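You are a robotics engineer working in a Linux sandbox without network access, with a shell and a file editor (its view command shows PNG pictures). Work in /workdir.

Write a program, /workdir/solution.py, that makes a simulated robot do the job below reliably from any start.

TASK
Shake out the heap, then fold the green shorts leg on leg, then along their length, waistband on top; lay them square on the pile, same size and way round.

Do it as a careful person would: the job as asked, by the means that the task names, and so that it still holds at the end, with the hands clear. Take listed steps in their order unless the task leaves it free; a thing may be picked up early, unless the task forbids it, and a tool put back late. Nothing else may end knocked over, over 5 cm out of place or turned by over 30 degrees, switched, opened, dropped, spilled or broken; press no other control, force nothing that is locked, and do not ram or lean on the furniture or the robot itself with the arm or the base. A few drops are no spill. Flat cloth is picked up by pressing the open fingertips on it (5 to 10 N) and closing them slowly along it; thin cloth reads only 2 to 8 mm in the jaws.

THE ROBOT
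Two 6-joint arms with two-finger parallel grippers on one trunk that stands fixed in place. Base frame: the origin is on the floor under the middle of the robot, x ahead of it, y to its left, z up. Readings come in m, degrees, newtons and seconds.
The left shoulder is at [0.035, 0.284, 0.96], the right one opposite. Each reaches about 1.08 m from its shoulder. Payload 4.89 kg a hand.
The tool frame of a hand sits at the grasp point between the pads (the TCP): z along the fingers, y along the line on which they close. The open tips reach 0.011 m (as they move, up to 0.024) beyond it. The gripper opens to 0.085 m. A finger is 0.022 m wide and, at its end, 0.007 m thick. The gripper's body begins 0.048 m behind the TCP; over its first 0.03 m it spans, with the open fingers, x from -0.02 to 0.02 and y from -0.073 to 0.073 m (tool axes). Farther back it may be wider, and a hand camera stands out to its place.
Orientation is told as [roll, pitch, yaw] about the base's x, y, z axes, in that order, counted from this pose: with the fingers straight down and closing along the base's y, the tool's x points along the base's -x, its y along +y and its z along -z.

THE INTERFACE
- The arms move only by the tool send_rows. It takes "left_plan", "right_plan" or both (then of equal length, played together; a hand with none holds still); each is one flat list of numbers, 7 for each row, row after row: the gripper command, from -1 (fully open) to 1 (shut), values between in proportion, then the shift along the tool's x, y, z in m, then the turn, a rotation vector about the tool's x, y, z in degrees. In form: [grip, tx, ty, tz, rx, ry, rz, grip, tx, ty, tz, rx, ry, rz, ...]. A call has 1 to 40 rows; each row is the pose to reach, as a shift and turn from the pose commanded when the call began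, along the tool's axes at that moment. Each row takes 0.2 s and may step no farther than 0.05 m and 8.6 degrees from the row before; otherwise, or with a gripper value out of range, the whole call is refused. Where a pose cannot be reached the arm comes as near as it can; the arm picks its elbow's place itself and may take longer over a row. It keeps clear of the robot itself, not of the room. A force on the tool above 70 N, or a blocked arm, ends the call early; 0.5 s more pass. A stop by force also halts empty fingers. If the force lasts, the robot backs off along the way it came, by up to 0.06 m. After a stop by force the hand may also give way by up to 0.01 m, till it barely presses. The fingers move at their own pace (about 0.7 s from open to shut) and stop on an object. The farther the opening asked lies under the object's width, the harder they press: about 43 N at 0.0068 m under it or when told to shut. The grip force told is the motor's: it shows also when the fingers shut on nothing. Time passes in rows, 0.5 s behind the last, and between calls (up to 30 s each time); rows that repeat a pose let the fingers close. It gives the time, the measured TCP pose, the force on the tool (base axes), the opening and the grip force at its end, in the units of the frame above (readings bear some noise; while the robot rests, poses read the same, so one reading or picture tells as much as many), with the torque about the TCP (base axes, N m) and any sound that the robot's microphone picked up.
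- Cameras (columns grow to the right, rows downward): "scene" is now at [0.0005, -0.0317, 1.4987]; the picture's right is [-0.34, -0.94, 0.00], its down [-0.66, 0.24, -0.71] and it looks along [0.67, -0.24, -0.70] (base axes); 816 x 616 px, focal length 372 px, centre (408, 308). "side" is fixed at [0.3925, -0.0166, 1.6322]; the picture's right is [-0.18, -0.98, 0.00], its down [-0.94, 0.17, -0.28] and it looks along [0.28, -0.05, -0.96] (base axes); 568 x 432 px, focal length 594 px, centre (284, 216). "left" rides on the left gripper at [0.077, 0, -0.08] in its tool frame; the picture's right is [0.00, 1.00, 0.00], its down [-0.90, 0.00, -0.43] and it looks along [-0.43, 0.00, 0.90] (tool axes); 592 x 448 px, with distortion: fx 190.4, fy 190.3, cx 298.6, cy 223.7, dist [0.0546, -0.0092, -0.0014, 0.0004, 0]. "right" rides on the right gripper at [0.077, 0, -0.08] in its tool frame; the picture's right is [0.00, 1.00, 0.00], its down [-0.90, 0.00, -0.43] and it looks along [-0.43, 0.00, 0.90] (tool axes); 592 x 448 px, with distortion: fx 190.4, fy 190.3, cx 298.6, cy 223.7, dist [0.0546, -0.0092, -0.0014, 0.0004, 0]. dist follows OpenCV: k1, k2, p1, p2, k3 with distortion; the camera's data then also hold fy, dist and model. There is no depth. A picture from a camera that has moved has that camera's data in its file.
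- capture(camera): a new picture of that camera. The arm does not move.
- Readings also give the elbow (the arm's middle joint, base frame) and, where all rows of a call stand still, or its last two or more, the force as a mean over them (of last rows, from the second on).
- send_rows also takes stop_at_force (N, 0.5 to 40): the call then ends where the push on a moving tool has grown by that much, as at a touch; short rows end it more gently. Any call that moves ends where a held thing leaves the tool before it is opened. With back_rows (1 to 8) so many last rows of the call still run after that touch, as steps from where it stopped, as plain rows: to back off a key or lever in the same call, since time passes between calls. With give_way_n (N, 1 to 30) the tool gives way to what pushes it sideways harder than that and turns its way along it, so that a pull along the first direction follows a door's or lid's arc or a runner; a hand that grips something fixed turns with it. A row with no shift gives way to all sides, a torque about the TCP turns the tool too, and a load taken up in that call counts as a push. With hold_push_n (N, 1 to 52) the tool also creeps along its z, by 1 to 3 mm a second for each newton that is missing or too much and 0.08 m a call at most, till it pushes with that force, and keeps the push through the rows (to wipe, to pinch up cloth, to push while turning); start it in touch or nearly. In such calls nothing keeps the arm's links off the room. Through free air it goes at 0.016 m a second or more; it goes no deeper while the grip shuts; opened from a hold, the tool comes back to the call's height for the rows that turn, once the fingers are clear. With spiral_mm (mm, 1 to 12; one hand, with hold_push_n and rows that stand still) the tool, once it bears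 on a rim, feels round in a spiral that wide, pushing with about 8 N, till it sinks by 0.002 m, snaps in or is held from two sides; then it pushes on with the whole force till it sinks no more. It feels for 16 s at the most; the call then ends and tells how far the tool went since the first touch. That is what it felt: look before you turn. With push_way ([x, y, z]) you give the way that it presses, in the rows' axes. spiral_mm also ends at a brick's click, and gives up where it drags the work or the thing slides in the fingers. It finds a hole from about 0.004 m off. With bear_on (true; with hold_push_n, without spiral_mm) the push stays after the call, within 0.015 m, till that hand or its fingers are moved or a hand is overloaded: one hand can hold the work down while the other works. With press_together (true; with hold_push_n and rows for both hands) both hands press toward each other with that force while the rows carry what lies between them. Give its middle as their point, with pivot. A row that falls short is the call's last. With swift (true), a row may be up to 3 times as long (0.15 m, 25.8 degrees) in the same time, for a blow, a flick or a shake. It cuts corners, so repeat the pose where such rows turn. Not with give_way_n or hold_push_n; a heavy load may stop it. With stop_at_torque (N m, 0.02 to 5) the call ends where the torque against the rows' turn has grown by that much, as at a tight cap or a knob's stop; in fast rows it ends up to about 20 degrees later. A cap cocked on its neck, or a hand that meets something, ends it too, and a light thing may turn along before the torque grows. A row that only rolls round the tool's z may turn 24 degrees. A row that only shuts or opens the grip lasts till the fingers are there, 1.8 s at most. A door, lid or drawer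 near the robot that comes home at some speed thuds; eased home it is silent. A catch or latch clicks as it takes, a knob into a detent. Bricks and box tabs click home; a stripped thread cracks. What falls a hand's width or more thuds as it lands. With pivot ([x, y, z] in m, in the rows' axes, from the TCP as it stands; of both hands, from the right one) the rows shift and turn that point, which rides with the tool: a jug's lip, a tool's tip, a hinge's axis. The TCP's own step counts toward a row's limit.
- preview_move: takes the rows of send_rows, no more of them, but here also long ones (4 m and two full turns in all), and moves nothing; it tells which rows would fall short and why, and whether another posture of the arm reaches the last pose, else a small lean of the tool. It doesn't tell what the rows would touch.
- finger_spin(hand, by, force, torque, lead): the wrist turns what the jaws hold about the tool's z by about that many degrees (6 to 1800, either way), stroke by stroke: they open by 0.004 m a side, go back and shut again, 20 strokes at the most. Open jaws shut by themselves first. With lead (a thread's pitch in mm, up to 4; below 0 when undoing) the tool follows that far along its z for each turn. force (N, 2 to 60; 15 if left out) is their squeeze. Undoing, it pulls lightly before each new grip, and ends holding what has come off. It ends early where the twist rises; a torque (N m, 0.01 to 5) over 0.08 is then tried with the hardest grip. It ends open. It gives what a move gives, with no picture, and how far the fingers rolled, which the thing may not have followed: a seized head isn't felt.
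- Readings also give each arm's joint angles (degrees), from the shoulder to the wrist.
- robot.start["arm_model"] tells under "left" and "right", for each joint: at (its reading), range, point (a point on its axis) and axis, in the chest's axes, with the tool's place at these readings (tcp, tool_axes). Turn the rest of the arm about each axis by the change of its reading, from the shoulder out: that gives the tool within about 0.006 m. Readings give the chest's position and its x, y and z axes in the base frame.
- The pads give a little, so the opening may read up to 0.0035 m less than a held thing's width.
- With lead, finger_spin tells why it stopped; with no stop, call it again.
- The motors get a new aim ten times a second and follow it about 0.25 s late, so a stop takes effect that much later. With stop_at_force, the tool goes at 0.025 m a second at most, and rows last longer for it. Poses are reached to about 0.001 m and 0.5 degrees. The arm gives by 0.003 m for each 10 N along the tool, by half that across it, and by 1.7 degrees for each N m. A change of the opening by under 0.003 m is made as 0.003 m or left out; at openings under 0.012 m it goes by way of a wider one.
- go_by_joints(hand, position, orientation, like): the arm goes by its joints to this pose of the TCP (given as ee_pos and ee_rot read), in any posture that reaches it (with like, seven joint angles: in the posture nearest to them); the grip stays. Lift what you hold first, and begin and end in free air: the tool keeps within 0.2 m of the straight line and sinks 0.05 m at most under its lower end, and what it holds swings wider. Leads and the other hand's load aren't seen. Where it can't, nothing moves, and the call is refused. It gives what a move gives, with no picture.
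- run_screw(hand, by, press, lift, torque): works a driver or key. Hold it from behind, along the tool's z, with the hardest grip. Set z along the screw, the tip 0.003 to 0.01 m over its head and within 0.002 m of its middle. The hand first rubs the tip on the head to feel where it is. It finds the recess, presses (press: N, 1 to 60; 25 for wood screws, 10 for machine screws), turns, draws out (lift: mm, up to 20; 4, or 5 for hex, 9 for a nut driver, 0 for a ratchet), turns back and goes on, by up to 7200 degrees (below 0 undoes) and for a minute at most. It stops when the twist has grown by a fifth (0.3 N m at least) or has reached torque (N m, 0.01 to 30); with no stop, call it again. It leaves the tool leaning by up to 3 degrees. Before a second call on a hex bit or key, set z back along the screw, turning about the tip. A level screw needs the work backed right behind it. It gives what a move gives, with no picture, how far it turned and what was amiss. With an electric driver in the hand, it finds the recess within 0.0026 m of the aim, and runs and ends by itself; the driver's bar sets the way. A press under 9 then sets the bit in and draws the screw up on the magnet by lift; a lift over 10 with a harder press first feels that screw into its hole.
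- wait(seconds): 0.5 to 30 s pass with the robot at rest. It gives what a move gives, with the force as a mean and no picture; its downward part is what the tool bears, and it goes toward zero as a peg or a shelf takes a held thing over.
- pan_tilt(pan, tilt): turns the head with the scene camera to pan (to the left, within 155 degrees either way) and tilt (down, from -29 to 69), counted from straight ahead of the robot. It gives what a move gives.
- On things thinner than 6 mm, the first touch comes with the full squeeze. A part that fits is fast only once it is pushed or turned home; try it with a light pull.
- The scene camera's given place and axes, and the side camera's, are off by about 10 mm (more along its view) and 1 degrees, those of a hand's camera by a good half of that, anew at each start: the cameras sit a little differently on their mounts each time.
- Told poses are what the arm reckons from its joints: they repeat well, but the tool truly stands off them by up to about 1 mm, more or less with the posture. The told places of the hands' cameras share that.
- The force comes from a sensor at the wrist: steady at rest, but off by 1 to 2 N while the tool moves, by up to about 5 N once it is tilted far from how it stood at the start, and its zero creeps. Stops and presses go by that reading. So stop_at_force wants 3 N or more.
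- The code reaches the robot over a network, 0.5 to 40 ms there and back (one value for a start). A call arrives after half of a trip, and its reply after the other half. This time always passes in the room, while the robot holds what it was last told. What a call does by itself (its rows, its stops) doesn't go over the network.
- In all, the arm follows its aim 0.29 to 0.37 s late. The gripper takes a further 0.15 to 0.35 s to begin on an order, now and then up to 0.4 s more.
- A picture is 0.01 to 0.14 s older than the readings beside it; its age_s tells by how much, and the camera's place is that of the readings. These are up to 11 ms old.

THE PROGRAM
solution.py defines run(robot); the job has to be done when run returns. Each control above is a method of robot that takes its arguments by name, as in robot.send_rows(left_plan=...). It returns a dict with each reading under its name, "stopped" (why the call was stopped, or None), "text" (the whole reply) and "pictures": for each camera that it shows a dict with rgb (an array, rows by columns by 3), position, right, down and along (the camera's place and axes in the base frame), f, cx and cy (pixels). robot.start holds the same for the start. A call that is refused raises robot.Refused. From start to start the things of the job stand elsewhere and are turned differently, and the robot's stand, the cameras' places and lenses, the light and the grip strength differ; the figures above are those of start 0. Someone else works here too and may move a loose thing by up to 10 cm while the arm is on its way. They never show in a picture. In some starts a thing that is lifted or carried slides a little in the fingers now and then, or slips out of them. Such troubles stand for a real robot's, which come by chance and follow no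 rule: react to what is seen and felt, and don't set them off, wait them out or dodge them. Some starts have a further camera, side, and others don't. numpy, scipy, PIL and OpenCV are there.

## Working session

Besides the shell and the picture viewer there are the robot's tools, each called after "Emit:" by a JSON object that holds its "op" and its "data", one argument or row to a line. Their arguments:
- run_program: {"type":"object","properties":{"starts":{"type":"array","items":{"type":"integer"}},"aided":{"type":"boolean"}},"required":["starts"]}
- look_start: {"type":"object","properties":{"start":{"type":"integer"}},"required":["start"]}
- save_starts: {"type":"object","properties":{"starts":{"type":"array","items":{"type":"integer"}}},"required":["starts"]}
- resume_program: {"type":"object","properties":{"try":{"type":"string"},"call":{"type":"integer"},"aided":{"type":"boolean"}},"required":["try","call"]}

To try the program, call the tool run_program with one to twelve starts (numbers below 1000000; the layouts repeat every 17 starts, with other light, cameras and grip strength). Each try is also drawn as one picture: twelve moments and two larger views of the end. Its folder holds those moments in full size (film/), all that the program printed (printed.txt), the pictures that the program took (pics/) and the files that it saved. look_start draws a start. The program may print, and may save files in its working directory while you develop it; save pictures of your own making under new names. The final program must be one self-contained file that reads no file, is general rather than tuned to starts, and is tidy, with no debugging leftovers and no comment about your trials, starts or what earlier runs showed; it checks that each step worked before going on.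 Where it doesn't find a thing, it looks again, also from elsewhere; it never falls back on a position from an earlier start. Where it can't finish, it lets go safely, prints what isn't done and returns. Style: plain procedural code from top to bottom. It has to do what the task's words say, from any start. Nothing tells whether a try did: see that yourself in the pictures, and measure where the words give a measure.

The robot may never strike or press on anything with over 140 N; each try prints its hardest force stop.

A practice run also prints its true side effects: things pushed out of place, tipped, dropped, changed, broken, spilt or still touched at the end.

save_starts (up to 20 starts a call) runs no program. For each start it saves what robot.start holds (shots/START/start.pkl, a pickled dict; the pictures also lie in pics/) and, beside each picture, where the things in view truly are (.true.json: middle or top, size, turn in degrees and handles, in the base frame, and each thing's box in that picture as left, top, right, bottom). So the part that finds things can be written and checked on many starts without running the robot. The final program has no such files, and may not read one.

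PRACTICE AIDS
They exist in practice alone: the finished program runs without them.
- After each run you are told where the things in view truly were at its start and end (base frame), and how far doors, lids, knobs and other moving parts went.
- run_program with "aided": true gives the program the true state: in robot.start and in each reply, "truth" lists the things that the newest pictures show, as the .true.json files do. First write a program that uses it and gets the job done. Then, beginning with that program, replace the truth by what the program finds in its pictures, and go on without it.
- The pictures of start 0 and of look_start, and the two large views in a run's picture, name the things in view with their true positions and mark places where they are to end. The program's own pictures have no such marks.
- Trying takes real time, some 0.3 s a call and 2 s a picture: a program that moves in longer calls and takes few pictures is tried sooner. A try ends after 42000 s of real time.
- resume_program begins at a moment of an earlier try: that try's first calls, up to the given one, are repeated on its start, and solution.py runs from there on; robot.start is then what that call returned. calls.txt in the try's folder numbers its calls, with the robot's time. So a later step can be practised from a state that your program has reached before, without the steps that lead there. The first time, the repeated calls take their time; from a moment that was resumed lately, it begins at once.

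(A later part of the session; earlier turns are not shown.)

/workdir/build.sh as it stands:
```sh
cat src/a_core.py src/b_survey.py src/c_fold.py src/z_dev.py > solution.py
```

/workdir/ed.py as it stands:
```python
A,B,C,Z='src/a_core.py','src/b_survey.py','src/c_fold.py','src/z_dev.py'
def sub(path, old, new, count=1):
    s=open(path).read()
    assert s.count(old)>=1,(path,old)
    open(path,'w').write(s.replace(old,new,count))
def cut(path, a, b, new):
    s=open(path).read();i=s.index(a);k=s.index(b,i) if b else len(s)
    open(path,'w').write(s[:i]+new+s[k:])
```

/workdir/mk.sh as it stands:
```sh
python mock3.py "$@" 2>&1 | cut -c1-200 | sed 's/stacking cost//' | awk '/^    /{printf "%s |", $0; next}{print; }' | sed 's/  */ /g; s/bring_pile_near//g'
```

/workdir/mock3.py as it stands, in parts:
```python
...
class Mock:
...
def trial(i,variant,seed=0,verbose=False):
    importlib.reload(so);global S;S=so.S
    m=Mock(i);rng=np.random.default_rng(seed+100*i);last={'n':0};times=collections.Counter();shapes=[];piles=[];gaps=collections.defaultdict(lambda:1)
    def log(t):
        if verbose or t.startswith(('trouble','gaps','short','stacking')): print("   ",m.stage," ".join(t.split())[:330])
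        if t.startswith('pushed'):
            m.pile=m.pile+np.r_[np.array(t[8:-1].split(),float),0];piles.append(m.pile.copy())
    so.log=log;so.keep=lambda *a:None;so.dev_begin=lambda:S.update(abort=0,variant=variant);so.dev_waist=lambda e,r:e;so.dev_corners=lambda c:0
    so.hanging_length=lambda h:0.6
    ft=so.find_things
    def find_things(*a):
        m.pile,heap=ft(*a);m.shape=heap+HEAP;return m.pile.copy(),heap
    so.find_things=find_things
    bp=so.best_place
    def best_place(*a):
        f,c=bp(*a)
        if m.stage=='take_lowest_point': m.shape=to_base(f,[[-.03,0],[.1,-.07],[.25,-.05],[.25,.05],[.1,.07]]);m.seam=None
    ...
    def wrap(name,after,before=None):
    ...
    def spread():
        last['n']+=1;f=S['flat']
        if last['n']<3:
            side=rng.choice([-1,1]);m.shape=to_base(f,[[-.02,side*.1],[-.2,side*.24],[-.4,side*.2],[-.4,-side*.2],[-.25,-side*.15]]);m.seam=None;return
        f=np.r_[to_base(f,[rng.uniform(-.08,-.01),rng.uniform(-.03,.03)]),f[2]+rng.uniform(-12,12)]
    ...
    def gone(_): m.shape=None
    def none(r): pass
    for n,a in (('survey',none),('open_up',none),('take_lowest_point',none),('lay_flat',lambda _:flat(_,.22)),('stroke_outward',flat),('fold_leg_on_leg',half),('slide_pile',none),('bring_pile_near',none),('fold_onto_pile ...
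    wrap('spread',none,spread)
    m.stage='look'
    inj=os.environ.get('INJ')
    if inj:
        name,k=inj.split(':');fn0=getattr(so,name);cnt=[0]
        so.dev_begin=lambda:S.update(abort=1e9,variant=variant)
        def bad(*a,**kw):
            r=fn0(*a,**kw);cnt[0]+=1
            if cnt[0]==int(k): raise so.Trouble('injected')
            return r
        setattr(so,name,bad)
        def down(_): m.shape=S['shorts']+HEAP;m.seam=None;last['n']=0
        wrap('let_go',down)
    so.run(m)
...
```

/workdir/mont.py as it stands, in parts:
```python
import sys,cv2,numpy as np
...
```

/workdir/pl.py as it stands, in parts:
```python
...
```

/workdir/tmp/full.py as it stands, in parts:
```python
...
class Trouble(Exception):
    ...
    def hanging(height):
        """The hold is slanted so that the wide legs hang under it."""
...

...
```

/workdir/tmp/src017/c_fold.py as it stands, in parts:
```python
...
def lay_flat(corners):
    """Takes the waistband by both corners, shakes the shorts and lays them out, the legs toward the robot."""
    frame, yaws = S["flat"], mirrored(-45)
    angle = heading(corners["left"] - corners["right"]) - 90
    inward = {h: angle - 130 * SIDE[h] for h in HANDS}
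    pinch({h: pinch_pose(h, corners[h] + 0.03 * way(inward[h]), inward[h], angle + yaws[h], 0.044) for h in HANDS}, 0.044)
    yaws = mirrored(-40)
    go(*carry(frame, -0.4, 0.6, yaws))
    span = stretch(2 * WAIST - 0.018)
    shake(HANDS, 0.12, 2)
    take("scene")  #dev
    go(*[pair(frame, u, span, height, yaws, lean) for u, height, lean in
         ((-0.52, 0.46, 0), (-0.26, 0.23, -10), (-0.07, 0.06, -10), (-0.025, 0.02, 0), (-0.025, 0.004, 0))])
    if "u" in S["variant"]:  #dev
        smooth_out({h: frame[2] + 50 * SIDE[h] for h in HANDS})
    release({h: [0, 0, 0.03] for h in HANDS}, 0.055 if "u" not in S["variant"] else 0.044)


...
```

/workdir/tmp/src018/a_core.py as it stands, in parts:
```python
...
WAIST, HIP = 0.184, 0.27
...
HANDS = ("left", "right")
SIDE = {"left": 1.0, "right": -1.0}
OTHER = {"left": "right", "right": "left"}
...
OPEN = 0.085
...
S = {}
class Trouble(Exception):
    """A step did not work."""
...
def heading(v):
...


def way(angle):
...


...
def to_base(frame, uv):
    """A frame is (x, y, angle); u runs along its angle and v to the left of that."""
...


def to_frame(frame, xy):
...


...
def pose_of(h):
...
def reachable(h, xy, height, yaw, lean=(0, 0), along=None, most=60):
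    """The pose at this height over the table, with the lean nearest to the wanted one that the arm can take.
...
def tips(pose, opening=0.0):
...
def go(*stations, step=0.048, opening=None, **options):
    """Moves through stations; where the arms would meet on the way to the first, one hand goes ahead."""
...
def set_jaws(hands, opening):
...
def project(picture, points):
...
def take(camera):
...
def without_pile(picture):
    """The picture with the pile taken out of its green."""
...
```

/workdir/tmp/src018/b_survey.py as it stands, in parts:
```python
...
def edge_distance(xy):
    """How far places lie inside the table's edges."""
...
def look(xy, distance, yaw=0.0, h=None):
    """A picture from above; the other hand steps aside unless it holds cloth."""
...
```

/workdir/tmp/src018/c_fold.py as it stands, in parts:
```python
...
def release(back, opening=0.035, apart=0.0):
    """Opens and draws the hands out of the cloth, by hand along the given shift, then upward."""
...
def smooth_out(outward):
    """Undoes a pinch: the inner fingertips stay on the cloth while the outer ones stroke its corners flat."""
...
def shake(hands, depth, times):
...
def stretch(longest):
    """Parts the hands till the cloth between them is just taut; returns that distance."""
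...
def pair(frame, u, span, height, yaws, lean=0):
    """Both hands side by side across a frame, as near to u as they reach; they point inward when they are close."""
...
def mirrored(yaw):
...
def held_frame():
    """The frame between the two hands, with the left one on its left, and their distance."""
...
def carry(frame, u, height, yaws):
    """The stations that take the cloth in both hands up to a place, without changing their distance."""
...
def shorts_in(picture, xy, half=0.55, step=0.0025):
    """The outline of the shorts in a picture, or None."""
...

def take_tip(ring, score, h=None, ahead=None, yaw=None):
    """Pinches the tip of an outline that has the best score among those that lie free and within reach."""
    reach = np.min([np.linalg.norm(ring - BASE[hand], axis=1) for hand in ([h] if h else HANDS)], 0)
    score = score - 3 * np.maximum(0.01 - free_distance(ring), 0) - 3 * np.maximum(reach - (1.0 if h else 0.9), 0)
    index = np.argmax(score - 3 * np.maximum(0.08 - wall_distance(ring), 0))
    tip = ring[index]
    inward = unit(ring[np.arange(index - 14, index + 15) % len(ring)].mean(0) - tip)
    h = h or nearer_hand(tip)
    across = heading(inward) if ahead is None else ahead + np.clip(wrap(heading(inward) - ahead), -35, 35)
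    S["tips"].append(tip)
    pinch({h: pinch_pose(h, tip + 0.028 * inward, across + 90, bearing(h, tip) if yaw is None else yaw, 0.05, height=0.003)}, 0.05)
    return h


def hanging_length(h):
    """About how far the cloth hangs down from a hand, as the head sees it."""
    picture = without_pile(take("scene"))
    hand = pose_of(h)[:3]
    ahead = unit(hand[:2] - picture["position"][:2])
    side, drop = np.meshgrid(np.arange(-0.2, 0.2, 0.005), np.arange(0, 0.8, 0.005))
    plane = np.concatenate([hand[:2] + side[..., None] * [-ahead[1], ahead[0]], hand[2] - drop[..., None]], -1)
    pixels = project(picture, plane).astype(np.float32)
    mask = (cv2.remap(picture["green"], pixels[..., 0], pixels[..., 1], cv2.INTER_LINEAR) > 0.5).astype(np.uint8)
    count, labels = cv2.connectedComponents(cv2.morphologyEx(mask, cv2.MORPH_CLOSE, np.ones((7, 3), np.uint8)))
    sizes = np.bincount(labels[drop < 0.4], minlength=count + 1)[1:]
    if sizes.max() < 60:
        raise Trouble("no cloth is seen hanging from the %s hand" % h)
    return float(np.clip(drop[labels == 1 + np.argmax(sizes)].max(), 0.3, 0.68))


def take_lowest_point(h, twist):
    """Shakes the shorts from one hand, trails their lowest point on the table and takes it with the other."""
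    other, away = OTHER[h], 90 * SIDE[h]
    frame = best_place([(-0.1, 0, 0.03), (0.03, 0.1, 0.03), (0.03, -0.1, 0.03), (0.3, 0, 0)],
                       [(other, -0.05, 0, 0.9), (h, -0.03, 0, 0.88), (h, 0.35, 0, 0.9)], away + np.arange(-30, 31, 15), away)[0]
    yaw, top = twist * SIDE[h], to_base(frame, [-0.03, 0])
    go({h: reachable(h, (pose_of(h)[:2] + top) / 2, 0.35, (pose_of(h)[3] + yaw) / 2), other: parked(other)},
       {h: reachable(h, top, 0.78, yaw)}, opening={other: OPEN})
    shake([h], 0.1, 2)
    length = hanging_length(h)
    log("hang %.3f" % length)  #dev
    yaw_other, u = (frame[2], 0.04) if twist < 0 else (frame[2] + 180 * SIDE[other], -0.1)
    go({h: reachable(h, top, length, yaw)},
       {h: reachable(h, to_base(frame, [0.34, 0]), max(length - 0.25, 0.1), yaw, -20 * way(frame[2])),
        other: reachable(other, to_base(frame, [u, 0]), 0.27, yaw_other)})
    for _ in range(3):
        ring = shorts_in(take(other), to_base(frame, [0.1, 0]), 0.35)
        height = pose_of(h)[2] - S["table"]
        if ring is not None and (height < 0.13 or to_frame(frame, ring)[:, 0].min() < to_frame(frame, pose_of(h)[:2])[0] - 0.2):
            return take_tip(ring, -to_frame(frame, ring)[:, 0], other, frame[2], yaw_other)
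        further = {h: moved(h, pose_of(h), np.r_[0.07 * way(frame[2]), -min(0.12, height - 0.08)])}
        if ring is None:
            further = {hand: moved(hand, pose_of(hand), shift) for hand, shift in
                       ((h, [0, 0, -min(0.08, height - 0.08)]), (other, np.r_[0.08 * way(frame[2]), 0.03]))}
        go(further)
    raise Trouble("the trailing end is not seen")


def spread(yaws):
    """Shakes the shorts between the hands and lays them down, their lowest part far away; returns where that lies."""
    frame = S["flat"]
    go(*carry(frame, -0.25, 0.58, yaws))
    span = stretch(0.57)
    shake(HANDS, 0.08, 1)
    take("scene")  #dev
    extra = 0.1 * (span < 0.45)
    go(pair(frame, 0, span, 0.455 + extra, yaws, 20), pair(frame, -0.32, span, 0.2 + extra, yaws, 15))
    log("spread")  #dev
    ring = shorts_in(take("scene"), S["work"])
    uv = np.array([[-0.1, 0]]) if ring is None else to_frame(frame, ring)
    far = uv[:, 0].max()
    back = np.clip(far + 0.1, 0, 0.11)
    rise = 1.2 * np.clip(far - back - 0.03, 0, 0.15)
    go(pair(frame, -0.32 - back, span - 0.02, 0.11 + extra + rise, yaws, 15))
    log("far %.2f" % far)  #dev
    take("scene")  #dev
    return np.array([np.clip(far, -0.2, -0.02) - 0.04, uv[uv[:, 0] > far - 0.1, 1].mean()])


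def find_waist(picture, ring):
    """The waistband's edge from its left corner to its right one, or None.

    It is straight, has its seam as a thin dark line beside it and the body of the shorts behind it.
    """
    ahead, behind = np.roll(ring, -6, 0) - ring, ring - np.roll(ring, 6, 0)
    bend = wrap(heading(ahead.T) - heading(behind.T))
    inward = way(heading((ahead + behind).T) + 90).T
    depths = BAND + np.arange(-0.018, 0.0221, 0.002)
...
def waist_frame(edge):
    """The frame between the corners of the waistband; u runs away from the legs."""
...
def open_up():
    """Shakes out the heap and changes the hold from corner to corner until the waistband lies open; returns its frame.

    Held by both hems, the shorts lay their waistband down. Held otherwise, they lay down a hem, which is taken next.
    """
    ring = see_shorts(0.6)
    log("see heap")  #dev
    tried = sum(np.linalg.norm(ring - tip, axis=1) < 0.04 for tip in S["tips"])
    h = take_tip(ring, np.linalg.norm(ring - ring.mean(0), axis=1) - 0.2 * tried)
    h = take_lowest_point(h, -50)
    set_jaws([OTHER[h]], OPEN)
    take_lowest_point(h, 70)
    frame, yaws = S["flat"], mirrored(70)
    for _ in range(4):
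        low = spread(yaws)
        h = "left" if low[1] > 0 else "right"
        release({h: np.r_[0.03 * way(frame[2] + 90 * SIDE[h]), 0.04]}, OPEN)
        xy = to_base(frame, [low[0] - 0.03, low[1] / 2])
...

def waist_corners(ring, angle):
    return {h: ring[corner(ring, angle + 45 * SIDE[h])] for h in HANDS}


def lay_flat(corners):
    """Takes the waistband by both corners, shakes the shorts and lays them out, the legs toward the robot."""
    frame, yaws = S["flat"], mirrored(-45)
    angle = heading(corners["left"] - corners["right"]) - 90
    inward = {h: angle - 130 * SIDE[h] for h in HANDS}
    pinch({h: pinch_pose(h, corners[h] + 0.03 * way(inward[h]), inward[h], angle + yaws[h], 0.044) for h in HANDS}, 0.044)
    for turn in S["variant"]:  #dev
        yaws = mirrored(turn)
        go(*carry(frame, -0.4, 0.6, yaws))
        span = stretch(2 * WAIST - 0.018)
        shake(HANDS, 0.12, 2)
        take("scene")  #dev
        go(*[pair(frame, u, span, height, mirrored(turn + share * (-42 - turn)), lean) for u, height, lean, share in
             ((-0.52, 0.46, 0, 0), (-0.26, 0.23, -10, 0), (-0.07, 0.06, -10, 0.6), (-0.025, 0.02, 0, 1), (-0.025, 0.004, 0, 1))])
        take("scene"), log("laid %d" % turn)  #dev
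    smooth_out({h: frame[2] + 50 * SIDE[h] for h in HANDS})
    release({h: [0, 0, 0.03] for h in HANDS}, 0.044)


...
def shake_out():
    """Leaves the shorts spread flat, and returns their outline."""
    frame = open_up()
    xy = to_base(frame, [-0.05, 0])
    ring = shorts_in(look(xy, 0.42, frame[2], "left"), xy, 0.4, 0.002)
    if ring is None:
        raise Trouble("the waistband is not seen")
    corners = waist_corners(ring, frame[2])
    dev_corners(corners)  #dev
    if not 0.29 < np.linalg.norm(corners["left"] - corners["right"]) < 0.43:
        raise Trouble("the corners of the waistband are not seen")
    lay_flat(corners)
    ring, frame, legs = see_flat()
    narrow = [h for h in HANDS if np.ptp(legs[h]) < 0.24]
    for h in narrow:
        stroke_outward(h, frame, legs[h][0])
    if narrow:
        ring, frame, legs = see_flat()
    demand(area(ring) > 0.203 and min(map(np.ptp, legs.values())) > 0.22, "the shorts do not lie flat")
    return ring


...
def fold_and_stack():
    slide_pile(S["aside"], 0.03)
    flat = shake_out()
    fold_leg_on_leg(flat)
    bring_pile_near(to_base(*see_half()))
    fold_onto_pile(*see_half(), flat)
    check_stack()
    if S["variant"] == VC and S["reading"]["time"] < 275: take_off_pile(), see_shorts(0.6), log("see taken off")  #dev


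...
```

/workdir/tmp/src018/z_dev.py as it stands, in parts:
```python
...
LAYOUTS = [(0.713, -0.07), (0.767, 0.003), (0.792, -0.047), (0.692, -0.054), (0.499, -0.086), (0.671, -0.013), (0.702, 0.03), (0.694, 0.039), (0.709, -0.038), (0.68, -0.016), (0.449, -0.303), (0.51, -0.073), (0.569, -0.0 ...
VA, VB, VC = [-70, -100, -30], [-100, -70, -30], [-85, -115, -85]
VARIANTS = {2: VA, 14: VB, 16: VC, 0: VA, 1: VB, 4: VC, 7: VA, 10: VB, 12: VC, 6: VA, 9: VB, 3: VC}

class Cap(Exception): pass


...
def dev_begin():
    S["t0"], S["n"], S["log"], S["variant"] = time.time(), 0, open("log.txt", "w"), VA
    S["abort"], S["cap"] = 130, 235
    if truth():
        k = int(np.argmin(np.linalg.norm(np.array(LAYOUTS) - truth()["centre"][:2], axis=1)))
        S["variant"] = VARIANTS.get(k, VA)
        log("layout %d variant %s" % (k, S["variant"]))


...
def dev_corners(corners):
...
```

```bash
cd /workdir && cat > e6.py <<'E'
from ed import *
cut(C,'def hanging_length(h):','def take_lowest_point','''def hanging(frame, top):
    """Where the head sees cloth hang in the upright plane across a frame: how far to the left, and how far under the top."""
    picture = without_pile(take("scene"))
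    side, drop = np.meshgrid(np.arange(-0.35, 0.35, 0.005), np.arange(0, 0.8, 0.005))
    plane = np.concatenate([to_base(frame, side[..., None] * [0, 1]), top - drop[..., None]], -1)
    pixels = project(picture, plane).astype(np.float32)
    mask = (cv2.remap(picture["green"], pixels[..., 0], pixels[..., 1], cv2.INTER_LINEAR) > 0.5).astype(np.uint8)
    count, labels = cv2.connectedComponents(cv2.morphologyEx(mask, cv2.MORPH_CLOSE, np.ones((7, 3), np.uint8)))
    sizes = np.bincount(labels[drop < 0.4], minlength=count + 1)[1:]
    if sizes.max() < 60:
        raise Trouble("no cloth is seen hanging from the hands")
    cloth = labels == 1 + np.argmax(sizes)
    return side[cloth], drop[cloth]


''')
sub(C,'''    length = hanging_length(h)
''','''    hand = pose_of(h)
    length = np.clip(hanging(np.r_[hand[:2], heading(hand)], hand[2])[1].max(), 0.3, 0.72)
''')
sub(C,'''[(-0.1, 0, 0.03), (0.03, 0.1, 0.03), (0.03, -0.1, 0.03), (0.3, 0, 0)],
                       [(other, -0.05, 0, 0.9), (h, -0.03, 0, 0.88), (h, 0.35, 0, 0.9)]''','''[(-0.08, 0, 0.03), (0.05, 0.1, 0.03), (0.05, -0.1, 0.03), (0.35, 0, 0)],
                       [(other, 0, 0, 0.9), (h, -0.03, 0, 0.88), (h, 0.4, 0, 0.9)]''')
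sub(C,'''(frame[2], 0.04) if twist < 0 else (frame[2] + 180 * SIDE[other], -0.1)
    go({h: reachable(h, top, length, yaw)},
       {h: reachable(h, to_base(frame, [0.34, 0]),''','''(frame[2], 0.07) if twist < 0 else (frame[2] + 180 * SIDE[other], 0.0)
    go({h: reachable(h, top, length + 0.02, yaw)},
       {h: reachable(h, to_base(frame, [0.4, 0]),''')
cut(C,'def spread(yaws):','def find_waist','''def spread(yaws):
    """Shakes the shorts between the hands and lays them down, their lowest part far away; returns how far left that hung."""
    frame = S["flat"]
    go(*carry(frame, -0.25, 0.6, yaws))
    span = stretch(0.57)
    shake(HANDS, 0.08, 1)
    side, drop = hanging(held_frame()[0], tips(pose_of("left"))[2])
    depth = np.clip(drop.max(), 0.25, 0.6)
    back = min(depth, 0.45, 0.42 + edge_distance(to_base(frame, [-0.45, 0])))
    height = 0.1 + (depth - back) / 0.75
    log("depth %.2f low %.3f back %.2f height %.2f" % (depth, np.average(side, weights=drop + 0.01), back, height))  #dev
    go(pair(frame, 0, span, depth + 0.02, yaws, 20), pair(frame, -0.09, span, depth - 0.08, yaws, 20),
       pair(frame, -back, span - 0.02, height, yaws, 15), pair(frame, 0.04 - back, span - 0.02, 0.09, yaws, 15))
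    log("spread")  #dev
    take("scene")  #dev
    return np.average(side, weights=drop + 0.01)


''')
cut(C,'''    h = take_lowest_point(h, -50)''','def waist_corners','''    if S["variant"] == "two":  #dev
        h = take_lowest_point(h, -50)  #dev
        set_jaws([OTHER[h]], OPEN)  #dev
    h = take_lowest_point(h, 70)
    frame, yaws, doubt = S["flat"], mirrored(70), 1.0
    if S["variant"] == "two": doubt = 0.0  #dev
    for rounds_left in range(5, -1, -1):
        low = spread(yaws)
        h = "left" if low > doubt * SIDE[h] else "right"
        release({h: np.r_[0.03 * way(frame[2] + 90 * SIDE[h]), 0.04]}, OPEN)
        picture, ring = see_part(to_base(frame, [-0.13, low]), 0.36, frame[2], h)
        log("see spread")  #dev
        edge = find_waist(picture, ring)
        if edge is not None:
            release({OTHER[h]: [0, 0, 0.04]}, OPEN)
            return waist_frame(edge)
        if rounds_left:
            take_tip(ring, to_frame(frame, ring)[:, 0], h, frame[2] + 180, frame[2])
            yaws, doubt = {h: 0, OTHER[h]: np.clip(wrap(yaws[OTHER[h]] + 180, 10 * SIDE[h]), -135, 135)}, 0.02
    raise Trouble("the waistband does not show")


''')
sub(C,'''def take_tip(''','''def see_part(xy, distance, yaw, h):
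    """A close picture of the shorts around a place, and their outline in it."""
    for spot, height in ((xy, distance), (S["work"], 0.55)):
        picture = look(spot, height, yaw, h)
        ring = shorts_in(picture, spot, 0.4, 0.002)
        if ring is not None:
            return picture, ring
    raise Trouble("the spread shorts are not seen")


def take_tip(''')
cut(C,'''    xy = to_base(frame, [-0.05, 0])
    ring = shorts_in(look(''','''    dev_corners(corners)''','''    corners = waist_corners(see_part(to_base(frame, [-0.05, 0]), 0.42, frame[2], "left")[1], frame[2])
''')
cut(C,'''    for turn in S["variant"]:  #dev''','''    smooth_out({h: frame[2]''','''    yaws = mirrored(-40)
    go(*carry(frame, -0.4, 0.6, yaws))
    span = stretch(2 * WAIST - 0.018)
    shake(HANDS, 0.12, 2)
    take("scene")  #dev
    go(*[pair(frame, u, span, height, yaws, lean) for u, height, lean in
         ((-0.52, 0.46, 0), (-0.26, 0.23, -10), (-0.07, 0.06, -10), (-0.025, 0.02, 0), (-0.025, 0.004, 0))])
''')
sub(C,'''    if S["variant"] == VC and S["reading"]["time"] < 275:''','''    if S["test"] and S["reading"]["time"] < 255:''')
cut(Z,'VA, VB, VC =','class Cap','''VARIANTS = {k: "two" for k in (2, 16, 1, 10, 3, 9)}


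''')
sub(Z,'open("log.txt", "w"), VA','open("log.txt", "w"), "skip"')
sub(Z,'S["abort"], S["cap"] = 130, 235','S["abort"], S["cap"], S["test"] = 140, 270, False')
sub(Z,'VARIANTS.get(k, VA)','VARIANTS.get(k, "skip")\n        S["test"] = k in (0, 4, 12, 3)')
E
python e6.py && sed -i 's/so.hanging_length=lambda h:0.6/so.hanging=lambda f,t:(np.array([rng.choice([-.08,.08])]),np.array([0.6 if m.stage=="take_lowest_point" else rng.choice([.28,.45,.6])]))/; s/abort=0,variant=variant/abort=0,variant=variant,test=False/; s/abort=1e9,variant=variant/abort=1e9,variant=variant,test=False/' mock3.py && sed -n 120,160p mock3.py && sh build.sh && sh mk.sh 0,2,10 skip
```

```text
        wrap('let_go',down)
    so.run(m)
    print(i,variant,'t',round(m.r['time']),'calls',m.calls,list(times.values()),'flat',S['flat'].round(2),'aside %.2f'%np.linalg.norm(S['aside']),'offset',S['offset'].round(2),'gaps',{k[:8]:round(float(g),2) for k,g in gaps.items() if g<.05})
    for k,b in m.bad.items():
        if b[0]<-.015: print('      ',k,b)
    im=np.full((270,340,3),255,np.uint8);px=lambda q:np.c_[(1.1-q[:,1])*200,(1.35-q[:,0])*200].astype(np.int32)
    for n,o in S['edges']: cv2.polylines(im,[px(np.array([n*o+2*n[::-1]*[1,-1],n*o-2*n[::-1]*[1,-1]]))],False,(0,0,255))
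    cv2.fillPoly(im,[px(to_base(S['pile'],so.PACK))],(0,100,0))
    for p in piles[:-1]: cv2.polylines(im,[px(to_base(p,so.MIDDLE+so.BOARD*[[1,1],[1,-1],[-1,-1],[-1,1]]))],True,(0,200,255))
    for c,q in shapes: cv2.polylines(im,[px(q)],True,c)
    for h in so.HANDS: cv2.circle(im,tuple(px(so.BASE[h][None])[0].tolist()),200,(150,200,200))
    cv2.putText(im,str(i),(5,15),0,.5,(0,0,0));IMS.append(im)
if __name__=='__main__':
    for i in map(int,sys.argv[1].split(',')):
        for vv in sys.argv[2].split(','): trial(i,getattr(so,vv,vv),int(sys.argv[3]) if len(sys.argv)>3 else 0,len(sys.argv)>4)
    from mont import mont
    mont(IMS,5,1,'tmp/a.png')
 look 0.49 [-0. -0.18] |  0.49 [-0. -0.18] |  0.12 [0. 0.] |0 skip t 210 calls 96 [16, 14, 15, 34, 80, 20, 18, 13, 15, 18] flat [0.92 0.1 5. ] aside 0.00 offset [-0. 0.] gaps {}
 look 0.09 [0. 0.] |  0.45 [-0. -0.24] |  0.02 [0. 0.] |2 skip t 221 calls 102 [16, 25, 15, 33, 80, 20, 18, 13, 15, 17] flat [0.96 0.08 0. ] aside 0.20 offset [ 0. -0.] gaps {}
 look 0.42 [ 0. -0.12] |  0.47 [-0. -0.22] |  0.06 [0. 0.] |10 skip t 218 calls 102 [17, 24, 15, 33, 78, 20, 18, 13, 15, 17] flat [ 0.77 -0.03 25. ] aside 0.10 offset [0. 0.] gaps {'open_up': 0.04, 'spread': 0.04}
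```

```bash
cd /workdir && sh mk.sh 1,3,4,5,6,7,8,9,11,12,13,14,15,16 skip & cd /workdir && python pl.py 017 36,37,39,40,42,43,45,46,47,48,49,50 | grep -E "^==|see flat|see half|stacked" | cut -c1-170; wait
```

```text
== 36 real 5428 layout 2 variant ur; pushed [0.027 0.198]; 
  see flat 0.193 t197 #21 0.82; corners [[-0.005, 0.001], [-0.007, 0.002]]; P(8,7); stretched 0.297 1.4
== 37 real 6872 layout 3 variant ; pushed [-0.04  0.196]; 
  see flat 0.205 t164 #18 0.83; corners [[0.013, 0.015], [0.031, -0.001]]; P(4,6); stretched 0.322 1.4; 
  see flat 0.199 t196 #20 0.81; corners [[0.017, 0.015], [0.022, -0.014]]; P(4,5); stretched 0.320 1.4; 
  see flat 0.199 t226 #22 0.81; corners [[0.017, 0.019], [0.027, -0.009]]; P(4,6); folded; 
  see half [0.188 0.239 0.26 ] [-0.482 -0.286] [0.011 0.002] 0.107 t2; pushed [ 0.011 -0.243]; 
  see half [0.187 0.236 0.263] [-0.485 -0.287] [0.006 0.  ] 0.107 t27; sides [-0.187 -0.031] edge -0.237 lower -0.205; P(10,4); stretched 0.160 2.3; pack up; on pile; 
  see stacked [-0.001 -0.309] [0.294 0.004] t301 #33 0.26; pushed [0.008 0.041]; end offset [-0.022 -0.006]
== 39 real 5181 layout 5 variant ur; pushed [-0.002 0.1 ]; 
  see flat 0.200 t169 #18 0.85; corners [[0.005, -0.012], [-0.001, 0.015]]; P(4,4); stretched 0.283 1.4; smoothed; 
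  see flat 0.195 t203 #20 0.83; corners [[0.011, -0.001], [0.008, 0.014]]; P(4,4); stretched 0.281 1.5
== 40 real 6046 layout 6 variant u; 
== 42 real 4911 layout 8 variant urs; 
  see flat 0.210 t148 #17 0.9; corners [[-0.006, -0.006], [0.004, 0.017]]; P(5,4); folded; 
  see half [0.174 0.25 0.251] [-0.479 -0.272] [0.01 0.003] 0.108 t168; pushed [-0.017 -0.145]; 
  see half [0.174 0.25 0.253] [-0.48 -0.272] [0.006 0.002] 0.108 t190; sides [-0.207 -0.03 ] edge -0.248 lower -0.225; P(8,8); stretched 0.183 1.9; pack up; on pile; 
  see stacked [-0.004 -0.302] [ 0.285 -0.003] t217 #28 0.3; pushed [0.019 0.15 ]; end offset [0.001 0.007]
== 43 real 6068 layout 9 variant s; pushed [-0.012 0.15 ]; 
== 45 real 5479 layout 11 variant r; 
== 46 real 6572 layout 12 variant us; 
== 47 real 7067 layout 13 variant r; 
  see flat 0.228 t218 #25 0.92; corners [[0.014, -0.011], [0.014, -0.009]]; P(5,7); folded; 
  see half [0.174 0.247 0.257] [-0.486 -0.304] [0.008 0.003] 0.110 t2; pushed [ 0.074 -0.275]; pushed [ 0.079 -0.01 ]; 
  see half [0.175 0.248 0.257] [-0.486 -0.304] [0.007 0.002] 0.110 t2; sides [-0.222 -0.031] edge -0.247 lower -0.248; P(8,11); stretched 0.199 2.3; pack up; on pile; 
  see stacked [-0.006 -0.307] [ 0.286 -0.005] t312 #37 0.28; pushed [-0.093 0.28 ]; pushed [-0.057 0.004]; end offset [-0.009 0.001]
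== 48 real 3728 layout 14 variant u; pushed [-0.019 0.149]; 
== 49 real 5063 layout 15 variant u; pushed [-0.062 0.137]; 
  see flat 0.217 t156 #18 0.9; corners [[0.004, 0.009], [-0.001, 0.013]]; P(6,4); folded; 
  see half [0.194 0.27 0.288] [-0.472 -0.324] [0.008 0.002] 0.118 t18; pushed [ 0.069 -0.298]; 
  see half [0.193 0.27 0.289] [-0.473 -0.322] [0.005 0.002] 0.118 t20; sides [-0.228 -0.031] edge -0.268 lower -0.246; P(8,11); stretched 0.197 -0.7; pack up; on pile; 
  see stacked [-0.005 -0.321] [ 0.286 -0.004] t237 #29 0.31; pushed [-0.006 0.161]; end offset [-0.005 -0.007]
== 50 real 6073 layout 16 variant urs; pushed [0.014 0.099]; 
 look 0.40 [-0. -0.1] |  0.48 [-0. -0.26] |  0.05 [0. 0.] |1 skip t 221 calls 102 [15, 24, 15, 34, 81, 21, 18, 13, 16, 17] flat [0.96 0.16 0. ] aside 0.15 offset [0. 0.] gaps {'fold_ont': 0.05}
 look 0.39 [-0.06 -0. ] |  0.49 [-0.02 -0.26] |  0.05 [0. 0.] |3 skip t 221 calls 102 [15, 25, 15, 34, 80, 20, 18, 13, 16, 17] flat [0.94 0.08 0. ] aside 0.20 offset [-0. 0.] gaps {'fold_leg': 0.04}
 look 0.56 [ 0.16 -0.02] |  0.56 [ 0.16 -0.02] |  0.13 [0. 0.] |4 skip t 213 calls 96 [16, 18, 16, 34, 81, 20, 18, 13, 13, 18] flat [ 0.83 0.12 20. ] aside 0.00 offset [-0. 0.] gaps {'fold_ont': 0.03}
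 look 0.44 [ 0. -0.14] |  0.44 [ 0. -0.14] |  0.07 [0. 0.] |5 skip t 208 calls 96 [15, 14, 15, 35, 81, 20, 18, 13, 14, 17] flat [0.91 0.07 0. ] aside 0.00 offset [ 0. -0.] gaps {}
 look 0.72 [-0.14 -0.2 ] |  0.72 [-0.14 -0.2 ] |  0.55 [-0.04 -0.02] |  0.22 [0. 0.] |6 skip t 234 calls 108 [15, 23, 15, 35, 80, 20, 18, 13, 30, 17] flat [ 0.95 0.06 -5. ] aside 0.00 offset [ 0. -0.] gaps {}
 look 0.52 [-0.12 -0.04] |  0.60 [-0.12 -0.18] |  0.19 [0. 0.] |7 skip t 217 calls 102 [15, 23, 15, 34, 81, 20, 18, 13, 15, 18] flat [0.93 0.11 0. ] aside 0.15 offset [-0. 0.] gaps {'fold_leg': 0.04}
 look 0.45 [-0.02 -0.12] |  0.50 [-0.02 -0.22] |  0.09 [0. 0.] |8 skip t 220 calls 102 [16, 24, 15, 33, 81, 20, 18, 13, 15, 17] flat [0.94 0.06 0. ] aside 0.10 offset [0. 0.] gaps {'fold_leg': 0.05}
 look 0.41 [-0.02 -0.08] |  0.49 [ 0. -0.26] |  0.06 [0. 0.] |9 skip t 221 calls 102 [16, 24, 15, 36, 82, 20, 18, 13, 15, 17] flat [0.93 0.07 0. ] aside 0.15 offset [-0. -0.] gaps {}
 look 0.55 [ 0.14 -0.04] |  0.55 [ 0.14 -0.04] |  0.13 [0. 0.] |11 skip t 211 calls 96 [16, 18, 15, 35, 80, 20, 18, 13, 12, 18] flat [ 0.85 0.17 25. ] aside 0.00 offset [ 0. -0.] gaps {'fold_ont': 0.03}
 look 0.48 [-0. -0.14] |  0.46 [ 0. -0.16] |  0.08 [0. 0.] |12 skip t 209 calls 96 [16, 14, 15, 34, 81, 20, 18, 13, 14, 18] flat [ 0.86 -0.1 -30. ] aside 0.00 offset [-0. 0.] gaps {}
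 look 1.13 [ 0.16 -0.26] |  0.81 [ 0.16 -0.26] |  0.61 [0.04 0. ] |  0.27 [0. 0.] |13 skip t 232 calls 108 [16, 29, 15, 35, 80, 20, 18, 13, 24, 17] flat [ 0.82 0.23 -5. ] aside 0.00 offset [-0. 0.] gaps {'fold_leg': 0.01, 'fold_ont': 0.03}
 look 0.88 [-0.14 -0.12] |  0.98 [-0.14 -0.28] |  0.28 [0. 0.] |14 skip t 231 calls 108 [16, 33, 15, 33, 82, 20, 18, 13, 16, 17] flat [0.99 0.14 0. ] aside 0.15 offset [-0. 0.] gaps {'fold_leg': 0.04}
 look 0.60 [-0.08 -0.12] |  0.66 [-0.08 -0.3 ] |  0.15 [0. 0.] |15 skip t 222 calls 102 [15, 25, 15, 33, 82, 20, 18, 13, 16, 17] flat [0.9 0.2 5. ] aside 0.15 offset [-0.02 -0.01] gaps {'fold_leg': 0.03}
 look 0.52 [-0.02 -0.18] |  0.57 [-0.02 -0.28] |  0.12 [0. 0.] |16 skip t 221 calls 102 [15, 24, 15, 34, 81, 20, 18, 13, 15, 17] flat [0.99 0.14 0. ] aside 0.10 offset [-0. 0.] gaps {'fold_leg': 0.05}
```

```bash
cd /workdir && python tv.py 4 400 017 49:18,21,28p,29 47:25,28,36p 42:17,20,27p 37:22,25 2>&1 | tail -3; ls runs/017_start49 | grep snap | tr '\n' ' '
```

```text
snap_01_left_layout.pkl snap_02_right_layout.pkl snap_03_scene_layout.pkl snap_04_left_touched.pkl snap_05_left_pile.pkl snap_06_left_places.pkl snap_07_left_pushed.pkl snap_08_left_pile.pkl snap_09_scene_shaken.pkl snap_10_right_hang.pkl snap_11_scene_shaken.pkl snap_12_left_hang.pkl snap_13_scene_shaken.pkl snap_14_scene_spread.pkl snap_15_left_released.pkl snap_16_left_released.pkl snap_17_scene_shaken.pkl snap_18_left_released.pkl snap_19_scene_pinched.pkl snap_20_left_released.pkl snap_21_scene_released.pkl snap_22_left_see.pkl snap_23_left_pushed.pkl snap_24_left_stacking.pkl snap_25_scene_stacking.pkl snap_26_scene_stretched.pkl snap_27_scene_pack.pkl snap_28_left_released.pkl snap_29_scene_released.pkl snap_30_left_see.pkl snap_31_left_pushed.pkl 
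```

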